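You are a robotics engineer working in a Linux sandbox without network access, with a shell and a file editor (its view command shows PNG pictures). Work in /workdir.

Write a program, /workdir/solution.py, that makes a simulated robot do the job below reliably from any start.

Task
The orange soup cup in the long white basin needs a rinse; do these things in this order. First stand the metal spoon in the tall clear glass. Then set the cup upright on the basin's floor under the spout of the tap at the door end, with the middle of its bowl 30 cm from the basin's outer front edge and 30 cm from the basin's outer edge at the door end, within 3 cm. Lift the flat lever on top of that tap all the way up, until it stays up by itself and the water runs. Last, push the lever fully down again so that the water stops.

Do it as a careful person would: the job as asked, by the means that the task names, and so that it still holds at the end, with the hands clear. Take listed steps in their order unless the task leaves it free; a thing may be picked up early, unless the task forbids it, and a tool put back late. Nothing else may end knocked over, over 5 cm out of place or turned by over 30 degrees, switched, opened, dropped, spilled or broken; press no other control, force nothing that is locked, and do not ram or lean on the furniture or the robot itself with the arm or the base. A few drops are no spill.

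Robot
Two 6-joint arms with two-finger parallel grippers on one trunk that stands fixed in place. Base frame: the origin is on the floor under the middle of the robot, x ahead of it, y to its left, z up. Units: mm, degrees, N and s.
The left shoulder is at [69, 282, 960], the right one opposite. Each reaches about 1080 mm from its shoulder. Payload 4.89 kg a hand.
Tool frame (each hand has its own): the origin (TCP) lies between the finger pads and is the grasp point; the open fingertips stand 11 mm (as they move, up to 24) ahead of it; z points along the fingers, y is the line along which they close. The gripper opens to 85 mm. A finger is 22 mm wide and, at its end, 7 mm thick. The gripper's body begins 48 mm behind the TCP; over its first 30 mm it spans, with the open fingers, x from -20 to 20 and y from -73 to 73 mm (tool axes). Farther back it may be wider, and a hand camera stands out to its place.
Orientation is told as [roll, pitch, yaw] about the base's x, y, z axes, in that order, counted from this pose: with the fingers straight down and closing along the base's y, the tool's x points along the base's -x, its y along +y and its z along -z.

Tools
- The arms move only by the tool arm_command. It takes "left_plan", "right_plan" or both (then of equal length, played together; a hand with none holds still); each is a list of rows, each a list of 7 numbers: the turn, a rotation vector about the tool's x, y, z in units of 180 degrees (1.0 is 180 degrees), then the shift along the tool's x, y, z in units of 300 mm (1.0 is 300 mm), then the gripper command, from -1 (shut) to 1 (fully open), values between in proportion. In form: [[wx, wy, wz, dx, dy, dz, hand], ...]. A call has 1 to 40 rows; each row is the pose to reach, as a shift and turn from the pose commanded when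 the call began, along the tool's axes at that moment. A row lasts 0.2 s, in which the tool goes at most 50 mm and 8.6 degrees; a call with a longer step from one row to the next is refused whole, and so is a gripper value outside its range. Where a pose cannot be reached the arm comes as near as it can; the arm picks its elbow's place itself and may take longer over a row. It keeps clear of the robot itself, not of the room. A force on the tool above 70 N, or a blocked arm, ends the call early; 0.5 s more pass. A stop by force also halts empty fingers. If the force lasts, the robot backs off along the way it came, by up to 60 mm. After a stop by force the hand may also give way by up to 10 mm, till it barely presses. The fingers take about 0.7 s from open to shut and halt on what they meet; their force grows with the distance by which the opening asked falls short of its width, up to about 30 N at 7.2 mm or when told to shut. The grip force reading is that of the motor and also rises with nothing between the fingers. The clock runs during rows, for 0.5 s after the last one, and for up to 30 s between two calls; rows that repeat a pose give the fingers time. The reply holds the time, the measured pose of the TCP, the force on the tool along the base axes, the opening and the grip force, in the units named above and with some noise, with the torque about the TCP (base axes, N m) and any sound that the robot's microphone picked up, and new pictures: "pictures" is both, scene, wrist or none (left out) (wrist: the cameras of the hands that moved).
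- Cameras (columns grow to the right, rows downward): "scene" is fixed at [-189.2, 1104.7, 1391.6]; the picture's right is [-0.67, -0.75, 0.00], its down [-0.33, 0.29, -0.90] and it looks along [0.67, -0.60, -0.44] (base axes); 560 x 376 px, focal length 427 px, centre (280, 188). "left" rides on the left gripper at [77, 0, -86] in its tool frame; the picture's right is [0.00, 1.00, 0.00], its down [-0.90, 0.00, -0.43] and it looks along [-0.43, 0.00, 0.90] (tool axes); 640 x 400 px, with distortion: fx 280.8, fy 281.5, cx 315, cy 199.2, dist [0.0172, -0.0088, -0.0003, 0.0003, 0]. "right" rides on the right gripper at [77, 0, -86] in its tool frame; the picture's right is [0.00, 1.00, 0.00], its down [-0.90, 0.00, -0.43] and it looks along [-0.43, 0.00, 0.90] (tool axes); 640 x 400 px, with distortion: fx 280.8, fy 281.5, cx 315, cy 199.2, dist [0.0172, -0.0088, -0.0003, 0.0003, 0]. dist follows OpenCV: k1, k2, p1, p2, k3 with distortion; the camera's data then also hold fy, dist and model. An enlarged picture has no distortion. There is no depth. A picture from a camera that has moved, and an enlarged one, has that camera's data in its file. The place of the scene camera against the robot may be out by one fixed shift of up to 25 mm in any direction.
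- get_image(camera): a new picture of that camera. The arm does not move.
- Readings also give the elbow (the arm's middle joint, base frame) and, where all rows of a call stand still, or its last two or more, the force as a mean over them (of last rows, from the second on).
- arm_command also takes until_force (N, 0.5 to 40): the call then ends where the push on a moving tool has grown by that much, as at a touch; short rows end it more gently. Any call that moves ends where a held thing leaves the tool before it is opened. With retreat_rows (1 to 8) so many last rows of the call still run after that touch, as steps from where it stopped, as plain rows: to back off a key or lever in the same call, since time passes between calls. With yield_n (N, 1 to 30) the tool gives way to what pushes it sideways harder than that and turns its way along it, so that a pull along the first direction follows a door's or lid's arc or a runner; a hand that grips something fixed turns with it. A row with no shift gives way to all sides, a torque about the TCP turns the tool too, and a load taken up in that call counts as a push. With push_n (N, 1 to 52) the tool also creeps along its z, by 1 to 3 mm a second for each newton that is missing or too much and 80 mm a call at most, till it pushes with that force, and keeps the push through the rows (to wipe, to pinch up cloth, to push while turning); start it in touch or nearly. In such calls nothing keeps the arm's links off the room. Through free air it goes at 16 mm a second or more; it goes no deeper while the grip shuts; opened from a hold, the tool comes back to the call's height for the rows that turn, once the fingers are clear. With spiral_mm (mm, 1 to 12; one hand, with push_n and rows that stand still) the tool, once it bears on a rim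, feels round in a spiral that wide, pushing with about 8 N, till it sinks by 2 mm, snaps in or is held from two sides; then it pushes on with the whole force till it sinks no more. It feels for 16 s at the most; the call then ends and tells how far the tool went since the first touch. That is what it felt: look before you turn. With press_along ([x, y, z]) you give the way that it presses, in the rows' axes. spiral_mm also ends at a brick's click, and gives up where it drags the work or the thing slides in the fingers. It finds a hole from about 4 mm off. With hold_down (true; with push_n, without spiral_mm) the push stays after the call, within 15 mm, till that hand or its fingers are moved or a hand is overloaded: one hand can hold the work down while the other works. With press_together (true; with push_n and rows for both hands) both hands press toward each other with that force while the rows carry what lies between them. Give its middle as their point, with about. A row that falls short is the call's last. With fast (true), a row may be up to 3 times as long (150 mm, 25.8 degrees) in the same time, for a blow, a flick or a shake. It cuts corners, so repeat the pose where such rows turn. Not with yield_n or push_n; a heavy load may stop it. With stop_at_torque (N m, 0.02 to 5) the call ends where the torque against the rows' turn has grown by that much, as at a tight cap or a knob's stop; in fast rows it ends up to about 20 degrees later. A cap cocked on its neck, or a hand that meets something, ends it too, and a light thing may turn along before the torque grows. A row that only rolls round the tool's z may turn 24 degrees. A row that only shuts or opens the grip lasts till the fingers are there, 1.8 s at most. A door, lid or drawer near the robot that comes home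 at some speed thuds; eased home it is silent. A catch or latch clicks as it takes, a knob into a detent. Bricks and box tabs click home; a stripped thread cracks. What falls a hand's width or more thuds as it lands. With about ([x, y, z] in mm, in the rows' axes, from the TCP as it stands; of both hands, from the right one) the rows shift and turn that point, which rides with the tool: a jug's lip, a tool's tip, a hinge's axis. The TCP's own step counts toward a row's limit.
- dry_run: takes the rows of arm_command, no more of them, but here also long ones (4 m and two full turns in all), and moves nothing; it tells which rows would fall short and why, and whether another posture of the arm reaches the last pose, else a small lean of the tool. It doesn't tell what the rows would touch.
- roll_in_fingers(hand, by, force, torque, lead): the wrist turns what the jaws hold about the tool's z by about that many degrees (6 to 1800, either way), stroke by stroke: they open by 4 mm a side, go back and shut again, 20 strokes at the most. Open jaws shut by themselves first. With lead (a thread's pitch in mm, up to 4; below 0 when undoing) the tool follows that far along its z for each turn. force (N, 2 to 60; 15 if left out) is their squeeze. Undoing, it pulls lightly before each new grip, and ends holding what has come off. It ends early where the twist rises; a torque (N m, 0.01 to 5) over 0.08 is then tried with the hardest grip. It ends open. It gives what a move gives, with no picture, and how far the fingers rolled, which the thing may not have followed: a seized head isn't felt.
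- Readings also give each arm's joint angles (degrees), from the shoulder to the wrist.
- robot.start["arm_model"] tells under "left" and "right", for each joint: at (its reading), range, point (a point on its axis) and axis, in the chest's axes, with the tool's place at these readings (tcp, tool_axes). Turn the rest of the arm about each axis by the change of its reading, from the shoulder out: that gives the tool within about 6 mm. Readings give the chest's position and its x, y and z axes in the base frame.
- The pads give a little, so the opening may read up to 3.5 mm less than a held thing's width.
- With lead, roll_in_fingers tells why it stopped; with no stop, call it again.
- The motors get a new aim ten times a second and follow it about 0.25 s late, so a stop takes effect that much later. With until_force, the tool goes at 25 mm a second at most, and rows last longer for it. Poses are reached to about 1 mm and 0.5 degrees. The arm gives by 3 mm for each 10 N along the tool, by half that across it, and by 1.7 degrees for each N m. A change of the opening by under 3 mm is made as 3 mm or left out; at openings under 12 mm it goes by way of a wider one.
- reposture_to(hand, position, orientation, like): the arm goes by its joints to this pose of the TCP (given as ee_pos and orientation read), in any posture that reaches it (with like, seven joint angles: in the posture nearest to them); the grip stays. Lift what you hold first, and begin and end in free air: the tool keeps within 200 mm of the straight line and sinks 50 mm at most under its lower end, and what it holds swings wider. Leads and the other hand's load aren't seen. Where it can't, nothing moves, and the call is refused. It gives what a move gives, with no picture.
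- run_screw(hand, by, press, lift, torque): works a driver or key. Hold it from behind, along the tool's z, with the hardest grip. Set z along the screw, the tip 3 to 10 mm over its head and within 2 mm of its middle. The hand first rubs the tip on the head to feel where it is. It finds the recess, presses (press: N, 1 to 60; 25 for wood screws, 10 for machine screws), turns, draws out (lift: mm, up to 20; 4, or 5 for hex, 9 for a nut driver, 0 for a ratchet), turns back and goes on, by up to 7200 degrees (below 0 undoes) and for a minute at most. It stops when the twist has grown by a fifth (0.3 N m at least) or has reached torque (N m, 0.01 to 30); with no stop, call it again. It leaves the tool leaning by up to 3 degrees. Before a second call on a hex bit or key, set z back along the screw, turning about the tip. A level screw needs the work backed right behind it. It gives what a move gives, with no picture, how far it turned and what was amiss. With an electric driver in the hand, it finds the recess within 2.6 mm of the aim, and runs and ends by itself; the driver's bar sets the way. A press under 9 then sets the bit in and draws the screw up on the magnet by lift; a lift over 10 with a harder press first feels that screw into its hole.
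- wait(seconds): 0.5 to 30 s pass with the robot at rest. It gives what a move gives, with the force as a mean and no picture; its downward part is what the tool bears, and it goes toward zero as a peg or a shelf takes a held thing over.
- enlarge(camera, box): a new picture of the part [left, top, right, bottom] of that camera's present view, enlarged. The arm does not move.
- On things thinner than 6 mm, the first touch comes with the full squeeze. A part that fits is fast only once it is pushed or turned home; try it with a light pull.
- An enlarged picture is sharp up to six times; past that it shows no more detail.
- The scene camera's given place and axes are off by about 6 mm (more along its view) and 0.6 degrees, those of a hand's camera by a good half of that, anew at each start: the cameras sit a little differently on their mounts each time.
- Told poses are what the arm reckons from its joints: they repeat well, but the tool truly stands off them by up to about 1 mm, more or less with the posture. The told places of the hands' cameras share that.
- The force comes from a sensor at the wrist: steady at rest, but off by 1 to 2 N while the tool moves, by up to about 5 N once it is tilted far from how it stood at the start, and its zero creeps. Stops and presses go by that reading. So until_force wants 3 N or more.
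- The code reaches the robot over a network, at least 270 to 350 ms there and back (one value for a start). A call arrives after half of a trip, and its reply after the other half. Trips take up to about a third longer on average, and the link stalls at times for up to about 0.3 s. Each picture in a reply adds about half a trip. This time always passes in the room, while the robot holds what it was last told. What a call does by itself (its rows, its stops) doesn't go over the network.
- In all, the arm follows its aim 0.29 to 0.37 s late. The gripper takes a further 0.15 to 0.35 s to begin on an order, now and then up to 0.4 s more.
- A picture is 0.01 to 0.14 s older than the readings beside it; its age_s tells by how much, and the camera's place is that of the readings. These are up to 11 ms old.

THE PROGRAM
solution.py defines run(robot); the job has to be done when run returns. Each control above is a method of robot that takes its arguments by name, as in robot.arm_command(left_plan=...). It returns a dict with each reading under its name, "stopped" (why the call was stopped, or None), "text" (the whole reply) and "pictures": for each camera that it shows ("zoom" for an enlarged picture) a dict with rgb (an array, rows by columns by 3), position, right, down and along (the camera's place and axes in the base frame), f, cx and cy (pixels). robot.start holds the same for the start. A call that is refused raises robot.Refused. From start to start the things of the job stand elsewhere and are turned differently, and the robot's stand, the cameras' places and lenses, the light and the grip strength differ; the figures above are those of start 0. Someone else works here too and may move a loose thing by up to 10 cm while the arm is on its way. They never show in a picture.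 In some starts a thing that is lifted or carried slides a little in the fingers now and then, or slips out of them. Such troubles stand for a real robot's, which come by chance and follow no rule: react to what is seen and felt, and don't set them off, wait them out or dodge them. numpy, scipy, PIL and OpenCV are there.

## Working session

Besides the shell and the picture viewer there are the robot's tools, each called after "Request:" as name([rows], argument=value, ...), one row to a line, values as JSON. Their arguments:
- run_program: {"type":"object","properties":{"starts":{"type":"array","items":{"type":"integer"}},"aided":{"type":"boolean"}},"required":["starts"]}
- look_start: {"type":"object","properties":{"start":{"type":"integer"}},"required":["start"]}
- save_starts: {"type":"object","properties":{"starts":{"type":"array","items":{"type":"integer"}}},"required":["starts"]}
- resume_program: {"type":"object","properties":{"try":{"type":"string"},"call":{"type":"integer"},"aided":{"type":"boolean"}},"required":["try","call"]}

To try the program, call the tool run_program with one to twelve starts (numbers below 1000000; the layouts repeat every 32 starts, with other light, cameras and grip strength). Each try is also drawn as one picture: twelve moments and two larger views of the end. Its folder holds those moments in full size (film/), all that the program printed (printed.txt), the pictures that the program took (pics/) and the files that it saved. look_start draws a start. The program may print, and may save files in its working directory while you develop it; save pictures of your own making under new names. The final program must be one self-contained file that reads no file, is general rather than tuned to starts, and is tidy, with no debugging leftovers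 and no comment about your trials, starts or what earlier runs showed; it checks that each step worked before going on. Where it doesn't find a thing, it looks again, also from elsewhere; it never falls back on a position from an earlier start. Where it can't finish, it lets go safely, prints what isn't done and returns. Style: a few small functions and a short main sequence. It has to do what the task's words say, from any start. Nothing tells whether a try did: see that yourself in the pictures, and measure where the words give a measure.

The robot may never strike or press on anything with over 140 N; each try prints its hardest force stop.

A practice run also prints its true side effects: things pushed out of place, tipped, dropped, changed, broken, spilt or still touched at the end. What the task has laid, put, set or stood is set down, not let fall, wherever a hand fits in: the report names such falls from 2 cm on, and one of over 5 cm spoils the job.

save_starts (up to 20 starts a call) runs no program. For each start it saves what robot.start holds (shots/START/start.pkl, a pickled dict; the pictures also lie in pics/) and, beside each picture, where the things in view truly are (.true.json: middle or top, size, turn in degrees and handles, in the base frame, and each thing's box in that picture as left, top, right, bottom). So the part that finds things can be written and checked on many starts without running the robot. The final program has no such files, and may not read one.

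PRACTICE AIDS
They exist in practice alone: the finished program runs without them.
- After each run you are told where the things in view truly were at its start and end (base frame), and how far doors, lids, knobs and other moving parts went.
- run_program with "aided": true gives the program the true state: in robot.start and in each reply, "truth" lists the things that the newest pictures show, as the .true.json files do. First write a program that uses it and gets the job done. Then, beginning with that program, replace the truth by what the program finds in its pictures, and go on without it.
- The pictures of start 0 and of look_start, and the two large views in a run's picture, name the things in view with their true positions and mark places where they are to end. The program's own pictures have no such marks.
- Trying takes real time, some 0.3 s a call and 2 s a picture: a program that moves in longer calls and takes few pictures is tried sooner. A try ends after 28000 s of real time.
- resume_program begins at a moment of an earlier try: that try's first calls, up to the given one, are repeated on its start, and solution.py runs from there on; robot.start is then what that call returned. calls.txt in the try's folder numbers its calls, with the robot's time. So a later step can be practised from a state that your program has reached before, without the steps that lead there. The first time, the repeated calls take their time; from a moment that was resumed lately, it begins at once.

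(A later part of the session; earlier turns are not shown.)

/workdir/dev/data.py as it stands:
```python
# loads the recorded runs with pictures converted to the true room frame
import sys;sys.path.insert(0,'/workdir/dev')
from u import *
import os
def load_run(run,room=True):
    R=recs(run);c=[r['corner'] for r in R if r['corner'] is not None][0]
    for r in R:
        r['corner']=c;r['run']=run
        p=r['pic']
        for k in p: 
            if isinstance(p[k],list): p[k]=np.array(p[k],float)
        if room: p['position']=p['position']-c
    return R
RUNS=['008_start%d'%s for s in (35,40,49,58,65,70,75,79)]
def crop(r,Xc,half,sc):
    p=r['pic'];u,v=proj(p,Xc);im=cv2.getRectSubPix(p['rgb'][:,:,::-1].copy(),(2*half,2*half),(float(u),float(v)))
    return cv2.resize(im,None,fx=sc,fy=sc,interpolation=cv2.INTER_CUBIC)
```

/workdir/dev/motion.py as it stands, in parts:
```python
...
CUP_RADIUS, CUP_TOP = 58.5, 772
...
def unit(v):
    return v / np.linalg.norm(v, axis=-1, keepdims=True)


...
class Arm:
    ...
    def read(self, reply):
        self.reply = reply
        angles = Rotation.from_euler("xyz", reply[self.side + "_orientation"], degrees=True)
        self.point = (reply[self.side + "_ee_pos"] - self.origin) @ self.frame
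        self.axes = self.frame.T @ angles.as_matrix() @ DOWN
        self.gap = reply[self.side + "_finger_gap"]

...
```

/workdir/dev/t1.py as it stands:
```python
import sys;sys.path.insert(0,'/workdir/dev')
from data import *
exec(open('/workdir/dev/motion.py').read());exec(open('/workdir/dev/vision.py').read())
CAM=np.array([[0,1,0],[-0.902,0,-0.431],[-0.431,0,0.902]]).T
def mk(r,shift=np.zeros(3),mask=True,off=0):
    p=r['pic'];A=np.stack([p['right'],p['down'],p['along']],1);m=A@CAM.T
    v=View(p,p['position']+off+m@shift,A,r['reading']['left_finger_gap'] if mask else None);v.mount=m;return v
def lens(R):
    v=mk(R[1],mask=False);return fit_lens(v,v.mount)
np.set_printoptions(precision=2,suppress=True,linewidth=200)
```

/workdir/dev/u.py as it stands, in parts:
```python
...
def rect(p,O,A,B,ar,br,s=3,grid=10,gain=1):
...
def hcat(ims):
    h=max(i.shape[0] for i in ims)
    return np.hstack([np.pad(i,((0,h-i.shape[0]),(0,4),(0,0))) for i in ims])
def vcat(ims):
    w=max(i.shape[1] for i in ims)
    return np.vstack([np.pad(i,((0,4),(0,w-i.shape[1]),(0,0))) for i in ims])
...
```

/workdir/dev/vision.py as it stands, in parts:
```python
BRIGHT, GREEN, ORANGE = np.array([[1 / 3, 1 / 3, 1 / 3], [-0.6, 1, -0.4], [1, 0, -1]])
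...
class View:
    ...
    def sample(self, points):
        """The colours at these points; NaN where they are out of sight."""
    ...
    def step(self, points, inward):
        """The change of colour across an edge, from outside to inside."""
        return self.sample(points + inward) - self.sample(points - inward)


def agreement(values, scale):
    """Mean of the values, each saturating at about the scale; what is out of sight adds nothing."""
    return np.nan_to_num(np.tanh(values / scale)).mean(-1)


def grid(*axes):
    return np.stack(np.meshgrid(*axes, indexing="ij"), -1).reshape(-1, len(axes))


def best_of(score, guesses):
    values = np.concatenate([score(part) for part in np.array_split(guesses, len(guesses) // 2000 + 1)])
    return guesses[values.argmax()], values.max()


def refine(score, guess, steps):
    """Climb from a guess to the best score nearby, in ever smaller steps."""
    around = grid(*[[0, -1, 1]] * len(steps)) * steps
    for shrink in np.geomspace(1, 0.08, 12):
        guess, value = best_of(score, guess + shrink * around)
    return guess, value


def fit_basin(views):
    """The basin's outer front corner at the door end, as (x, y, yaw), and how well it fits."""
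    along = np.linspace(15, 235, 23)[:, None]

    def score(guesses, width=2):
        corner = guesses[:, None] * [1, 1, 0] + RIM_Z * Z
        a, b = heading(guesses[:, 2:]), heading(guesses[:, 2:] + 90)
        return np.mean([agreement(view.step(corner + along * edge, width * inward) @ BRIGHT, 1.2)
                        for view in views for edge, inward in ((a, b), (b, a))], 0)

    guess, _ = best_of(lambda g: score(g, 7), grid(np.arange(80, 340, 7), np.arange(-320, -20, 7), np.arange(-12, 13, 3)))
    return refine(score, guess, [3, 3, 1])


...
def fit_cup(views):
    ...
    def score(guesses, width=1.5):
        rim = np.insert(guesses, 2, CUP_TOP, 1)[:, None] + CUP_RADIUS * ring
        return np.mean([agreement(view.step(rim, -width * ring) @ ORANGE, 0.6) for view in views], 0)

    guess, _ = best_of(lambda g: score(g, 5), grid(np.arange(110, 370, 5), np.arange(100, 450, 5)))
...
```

View /tmp/m.png

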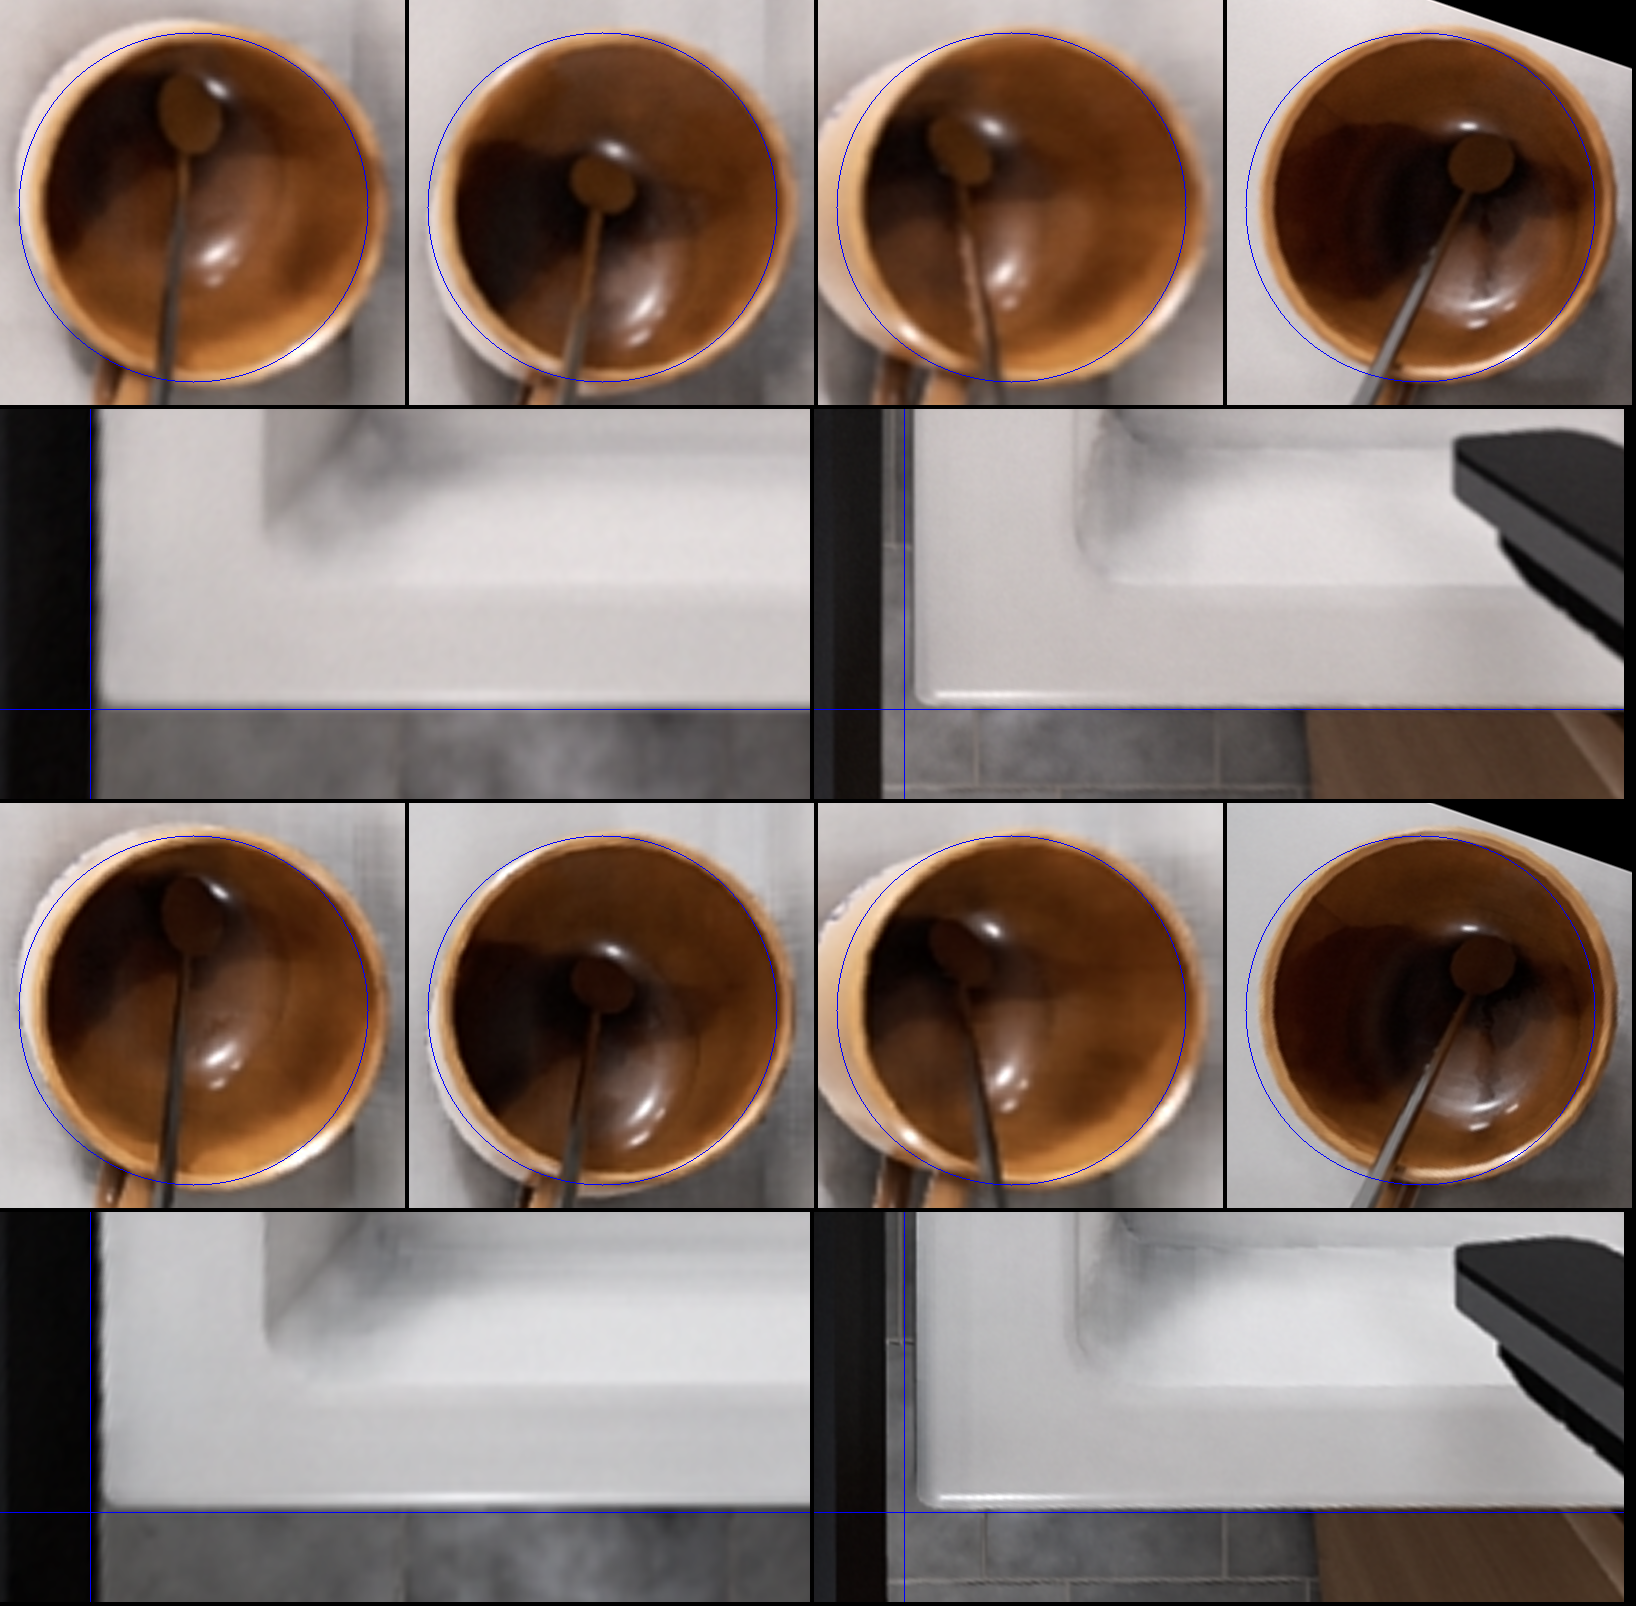

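```bash
cd /workdir && python3 - <<'E'
s=open('dev/vision.py').read()
s=s.replace('''        return np.mean([agreement(view.step(corner + along * edge, width * inward) @ BRIGHT, 1.2)
                        for view in views for edge, inward in ((a, b), (b, a))], 0)
''','''        edges = np.concatenate([corner + along * a, corner + along * b], 1)
        inward = width * np.repeat(np.concatenate([b, a], 1), len(along), 1)
        inside, outside = (np.exp(view.sample(edges + side * inward) @ BRIGHT) for side in (1, -1))
        return agreement(inside - outside, 200)
''').replace('def fit_basin(views)','def fit_basin(view)')
s=s.replace('''        rim = np.insert(guesses, 2, CUP_TOP, 1)[:, None] + CUP_RADIUS * ring
        return np.mean([agreement(view.step(rim, -width * ring) @ ORANGE, 0.6) for view in views], 0)
''','''        middle = np.insert(guesses, 2, CUP_TOP, 1)[:, None]
        return np.mean([agreement(view.step(middle + CUP_RADIUS * ring, -width * ring) @ ORANGE, 0.8)
                        + agreement(view.step(middle + (CUP_RADIUS - 5) * ring, width * ring) @ BRIGHT, 0.8) for view in views], 0) / 2
''')
s+='''

GLASS_SHAPE = np.array([[825, 850, 880, 910, 940, 962], [31, 33, 36, 37.8, 37.8, 37]])


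def fit_glass(views):
    heights = np.linspace(828, 960, 34)
    radii = np.interp(heights, *GLASS_SHAPE)[:, None]

    def score(guesses, width=1.5):
        foot, total = np.insert(guesses, 2, 0, 1)[:, None], 0
        for view in views:
            sight = (view.place - foot) * [1, 1, 0]
            near = radii / np.linalg.norm(sight, axis=2, keepdims=True)
            for side in (-1, 1):
                outward = near * unit(sight) + side * np.sqrt(np.maximum(1 - near ** 2, 0)) * np.cross(Z, unit(sight))
                edge = foot + heights[:, None] * Z + radii * outward
                total += agreement(-view.step(edge, -width * outward) @ BRIGHT, 0.15) + agreement(view.step(edge, -9 * outward) @ GREEN, 0.03)
        return total / len(views) / 4

    guess, _ = best_of(lambda g: score(g, 3), grid(np.arange(420, 500, 3), np.arange(15, 400, 3)))
    return refine(score, guess, [1.5, 1.5])
'''
open('dev/vision.py','w').write(s)
E
cat > /tmp/a.py <<'E'
exec(open('/workdir/dev/t1.py').read())
import time
for run in RUNS:
    R=load_run(run);c=R[0]['corner'];s,val=lens(R);print(run,'lens',s,round(val,2))
    t=time.time();b0=fit_basin(mk(R[0],0*s,off=c));b1=fit_basin(mk(R[1],s,off=c))
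    cups=[fit_cup([mk(R[i],s)]) for i in (4,5,6,7,8)]
    print('   basin',*[(b[0]-c).round(1) for b in (b0,b1)],round(b0[1],2),round(b1[1],2),'cup',*[(k[0]-[315.2,197]).round(1) for k in cups],np.array([k[1] for k in cups]))
    G=(np.array(R[3]['truth']['tall glass']['centre'])-c)[:2];out=[];t=time.time()
    for idx in ([2],[3],[2,3],[11],[12],[13],[12,13],[17,18]):
        if idx[-1]>=len(R) or R[idx[-1]]['label']in('floor','lost'): continue
        g,v=fit_glass([mk(R[i],s) for i in idx]);out.append(f"{idx}{(g-G).round(1)}{v:.2f}")
    print('   glass',G,*out,round(time.time()-t,1))
E
python3 /tmp/a.py
```

```text
008_start35 lens [-1.78 -1.44  2.75] 0.57
   basin [4.  0.7 0.1] [ 1.5 -2.3 -0.1] 0.43 0.47 cup [-1.8 -1.5] [-0.6 -3.2] [-1.4 -3.1] [1.1 3. ] [1.4 3.4] [0.41 0.5  0.4  0.44 0.45]
   glass [482.  39.] [2][ 2.1 -1.7]0.66 [3][ 3.6 -3.8]0.68 [2, 3][ 0.9 -2. ]0.66 [11][ 4.9 -2.9]0.63 [12][ 1.8 -0.6]0.65 [13][ 8.  -0.2]0.61 [12, 13][ 2.8 -0.9]0.62 [17, 18][ 2.6 -1.5]0.62 1.1
008_start40 lens [4.83 0.47 2.09] 0.57
   basin [ 2.8 -6.   0.1] [2.8 0.4 0. ] 0.42 0.41 cup [-1.2  0. ] [-1.3 -1.8] [-1.1 -0.3] [0.7 0.4] [-0.2  2.8] [0.43 0.48 0.39 0.52 0.47]
   glass [455. 239.] [2][31.3 18.3]0.56 [3][7.6 0.8]0.43 [2, 3][11.7  1.2]0.42 [11][-37.6 153.4]0.24 [12][26.8 11.5]0.50 [13][23.5 23.7]0.55 [12, 13][24.6 25.6]0.45 [17, 18][20.9 20.6]0.36 1.0
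008_start49 lens [-0.9   1.08 -0.42] 0.56
   basin [5.6 7.8 0.3] [0.8 3.  0.2] 0.47 0.5 cup [-3.2  2.5] [-3.9  1. ] [-4.2  2.4] [0.  0.2] [-0.   6.4] [0.43 0.46 0.39 0.43 0.44]
   glass [448.  35.] [2][6.3 1. ]0.58 [3][-0.2  1.9]0.65 [2, 3][0.8 1.4]0.61 [11][0.2 1. ]0.66 [12][ 6.8 -2.3]0.54 [13][4.1 2.7]0.51 [12, 13][-0.   1.3]0.51 [17, 18][0.3 1.4]0.55 1.0
008_start58 lens [ 1.39  0.06 -0.09] 0.55
   basin [ 2.8  0.  -0.2] [3.3 1.1 0. ] 0.45 0.42 cup [-1.2  1.3] [-0.2 -1.2] [-1.6  0.4] [0.3 0.9] [-0.7  3. ] [0.41 0.45 0.37 0.53 0.47]
   glass [446. 120.] [2][25.8  3.1]0.62 [3][ 6.2 -2.1]0.63 [2, 3][ 5.2 -1.2]0.57 [11][21.3 -3.8]0.39 [12][5.6 0.4]0.45 [13][22.8  1.3]0.51 [12, 13][11.5 -2.1]0.43 [17, 18][12.7 -2.2]0.37 1.0
008_start65 lens [-0.09  2.2  -0.83] 0.58
   basin [2.  3.4 0.1] [-6.3  2.4 -0.1] 0.5 0.28 cup [-0.9  1.8] [-1.  -0.7] [-1.1  0.3] [0.5 1.3] [-1.3  3.8] [0.44 0.5  0.4  0.52 0.48]
   glass [471. 165.] [2][7.4 1.2]0.61 [3][ 7.  -2.5]0.56 [2, 3][ 2.6 -1.1]0.56 0.4
008_start70 lens [ 1.12  0.5  -1.94] 0.52
   basin [ 3.   3.5 -0.2] [ 1.   1.7 -0.2] 0.53 0.57 cup [-2.2  1.7] [-1.  -0.8] [-1.6 -0.3] [0.2 4.8] [0.3 5.3] [0.4  0.46 0.39 0.45 0.42]
   glass [452.  69.] [2][2. 0.]0.67 [3][ 6.8 -2.8]0.71 [2, 3][ 1.5 -0.2]0.69 [11][-2.8  0. ]0.67 [12][-13.8   7.7]0.54 [13][-19.7 -10.9]0.51 [12, 13][ 1.7 -0.8]0.44 [17, 18][1.7 0.2]0.60 0.9
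008_start75 lens [-2.79  0.99  5.96] 0.6
   basin [ 0.4  1.9 -0.1] [ 2.3  0.4 -0.1] 0.5 0.47 cup [-1.7  0.8] [-0.9 -0.9] [-1.5 -0.5] [1.  2.8] [0.4 3.3] [0.44 0.47 0.4  0.43 0.45]
   glass [456. 220.] [2][33.1 14.9]0.48 [3][ 9.8 -0.3]0.44 [2, 3][13.5 -0.4]0.37 [11][7. 2.]0.43 [12][-9.1 -7.3]0.39 [13][19.1 16.4]0.55 [12, 13][9.3 2.6]0.43 [17, 18][-18.6  -9.5]0.37 1.0
008_start79 lens [ 3.23  1.15 -5.04] 0.55
   basin [ 4.9  1.2 -0.3] [4.1 2.  0.4] 0.43 0.44 cup [-2.2  2.6] [-0.2  1. ] [-1.8  2.2] [0.7 0.9] [-0.5  2.8] [0.42 0.45 0.38 0.49 0.47]
   glass [470.  97.] [2][0.5 2. ]0.72 [3][ 5.9 -0.8]0.70 [2, 3][-0.   1.8]0.71 [11][5.  0.1]0.57 [12][2.1 0.3]0.56 [13][2.4 2.4]0.52 [12, 13][-2.   1.3]0.53 [17, 18][-2.3  1.4]0.55 0.8
```

```bash
cd /workdir && cat > /tmp/a.py <<'E'
exec(open('/workdir/dev/t1.py').read())
rows=[]
for run in [RUNS[k] for k in (0,1,3,4,6,7)]:
    R=load_run(run);c=R[0]['corner'];s,val=lens(R);G=(np.array(R[3]['truth']['tall glass']['centre'])-c)*[1,1,0];ims=[]
    for i in (2,3,12,13):
        if R[i]['label'][:5]!='glass': i=3
        v=mk(R[i],s);d=unit((G-v.place)*[1,1,0]);A=np.cross(d,Z);D=np.linalg.norm((G-v.place)[:2])
        o=np.arange(-55,55,.25);im=np.full((200,len(o),3),255,np.uint8)
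        for zs,col in ((np.arange(905,955,1.),(0,0,0)),(np.arange(850,900,1.),(255,128,128))):
          P=G+o[None,:,None]*A+zs[:,None,None]*Z;S=np.nanmean(v.sample(P),0)
          for h,k,cc in ((BRIGHT,300,col),(GREEN,1500,(0,160,0))):
            if h is GREEN and col[0]: continue
            y=S@h;y=np.nan_to_num(110-(y-np.nanmedian(y))*k+(60 if h is GREEN else -30));cv2.polylines(im,[np.stack([np.arange(len(o)),y],1).astype(np.int32)],False,cc,1)
        for sg in(-1,1): x=int((sg*37.5/np.sqrt(1-(37.5/D)**2)+55)*4);cv2.line(im,(x,0),(x,200),(0,0,255),1)
        ims.append(lab(im,f'{run[-2:]} {i} D{D:.0f}'))
    rows.append(hcat(ims))
cv2.imwrite('/tmp/m.png',vcat(rows))
E
python3 /tmp/a.py 2>/dev/null
```

```text
(no output)
```

View /tmp/m.png

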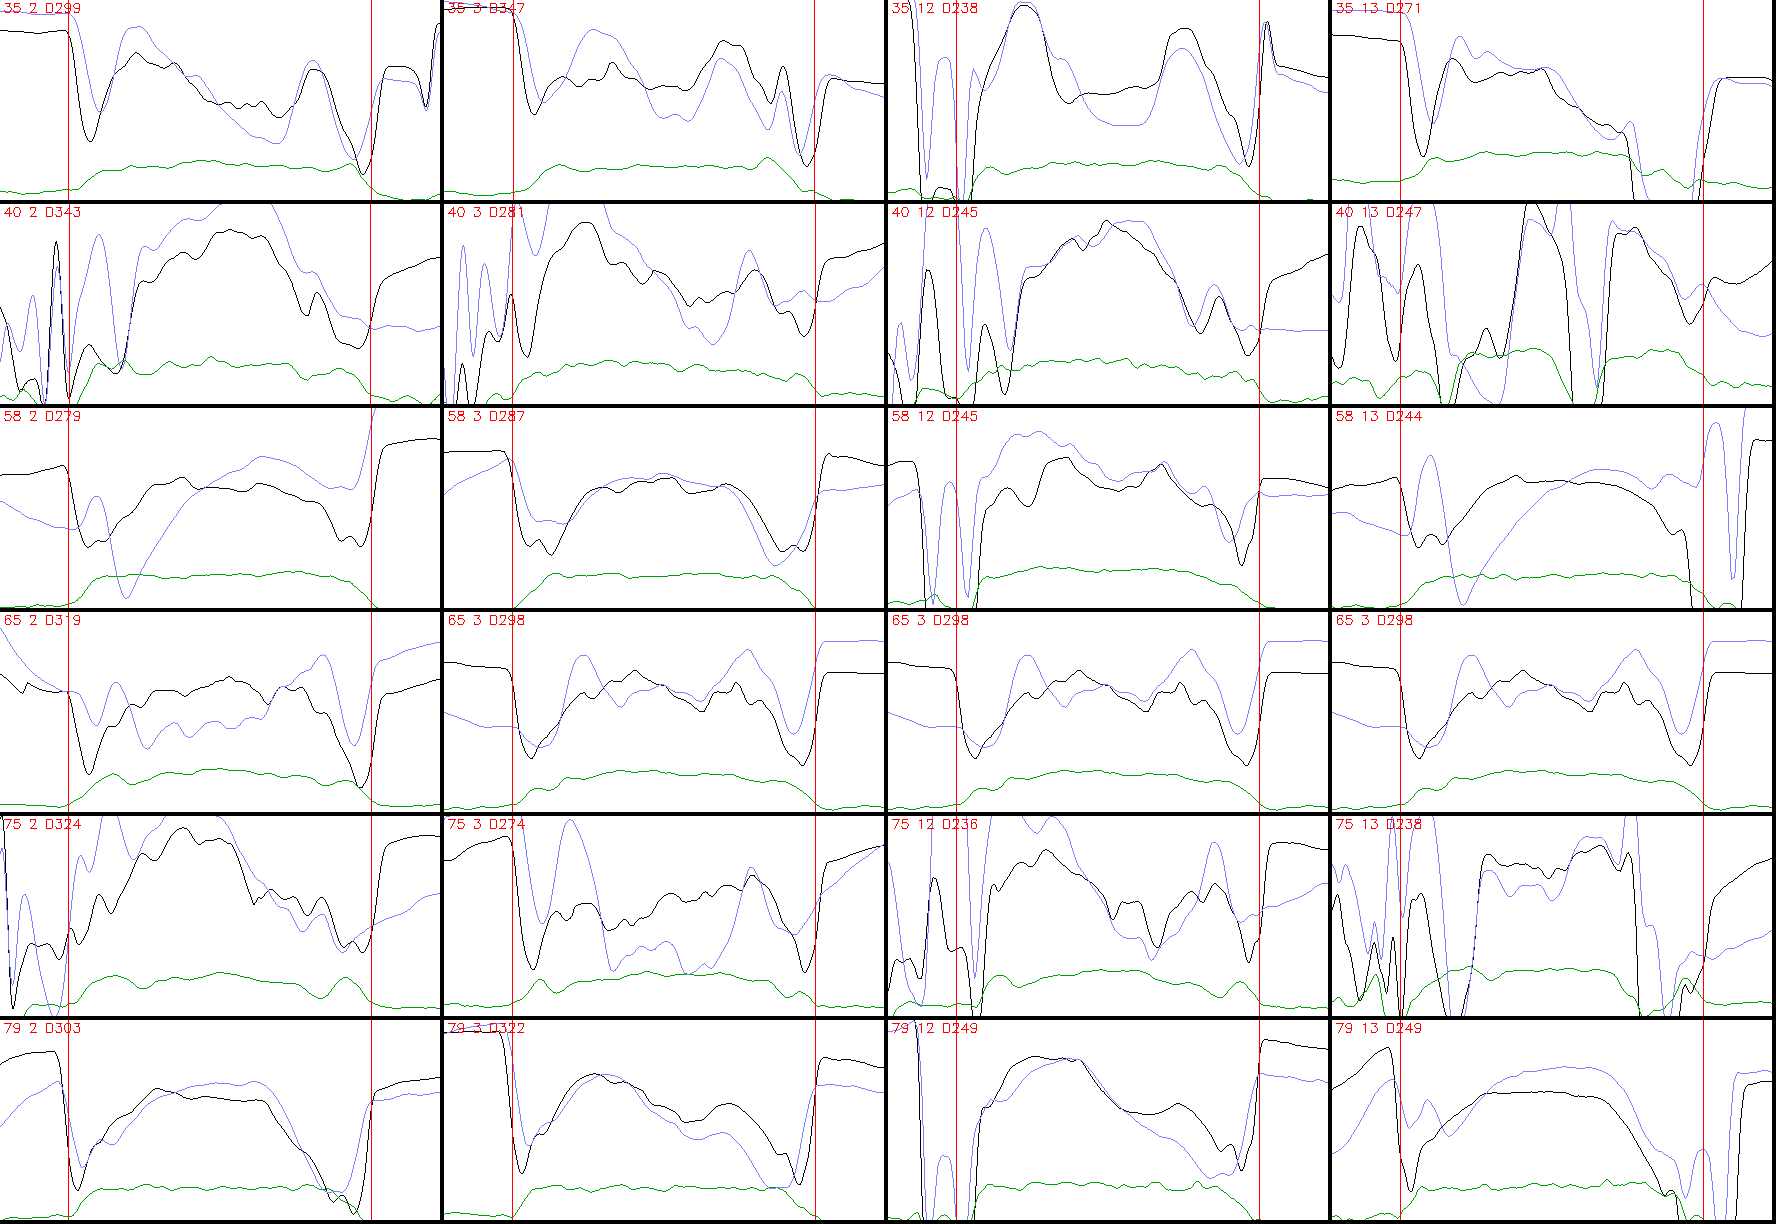

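```bash
cd /workdir && cat > /tmp/a.py <<'E'
exec(open('/workdir/dev/t1.py').read())
ims=[]
for run,i in [(RUNS[0],11),(RUNS[3],11),(RUNS[7],10),(RUNS[7],11),(RUNS[7],12),(RUNS[7],14),(RUNS[7],16)]:
    R=load_run(run);c=R[0]['corner'];s,val=lens(R);r=R[i];v=mk(r,s);q=r['reading'];m=v.mount;tcp=np.array(q['left_ee_pos'])-c
    D=m@np.array([.7071,0,.7071]);e=tcp+m@[-3,0,10];print(run,i,((np.array(r['truth']['spoon']['centre'])-c-tcp)@m).round(1),r['truth']['spoon']['tilt'])
    im=rect(dict(r['pic'],position=v.place),e,m[:,1],D,(-20,20),(-15,175),4,10);ims.append((255*(im/255.)**.6).astype(np.uint8))
R=load_run(RUNS[6]);A=[R[i]['pic']['rgb'][:260,:,::-1] for i in (19,22)]
R=load_run(RUNS[4]);print([(i,r['label']) for i,r in enumerate(R)]);A+=[R[14]['pic']['rgb'][:260,:,::-1]]
cv2.imwrite('/tmp/m.png',hcat(ims+[vcat(A)]))
E
python3 /tmp/a.py 2>/dev/null
```

```text
008_start35 11 [54.8 -0.1 65.1] 95
008_start58 11 [54.5  0.1 66. ] 95
008_start79 10 [53.4  0.1 66.2] 37
008_start79 11 [54.6 -0.  65.7] 95
008_start79 12 [57.4 -0.2 67.5] 94
008_start79 14 [60.4  0.7 68.5] 118
008_start79 16 [64.5  1.1 65.4] 84
[(0, 'basin'), (1, 'fingers'), (2, 'glass'), (3, 'glass'), (4, 'floor'), (5, 'floor'), (6, 'floor'), (7, 'spoon'), (8, 'spoon'), (9, 'spoon'), (10, 'held'), (11, 'lost'), (12, 'floor'), (13, 'floor'), (14, 'floor')]
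```

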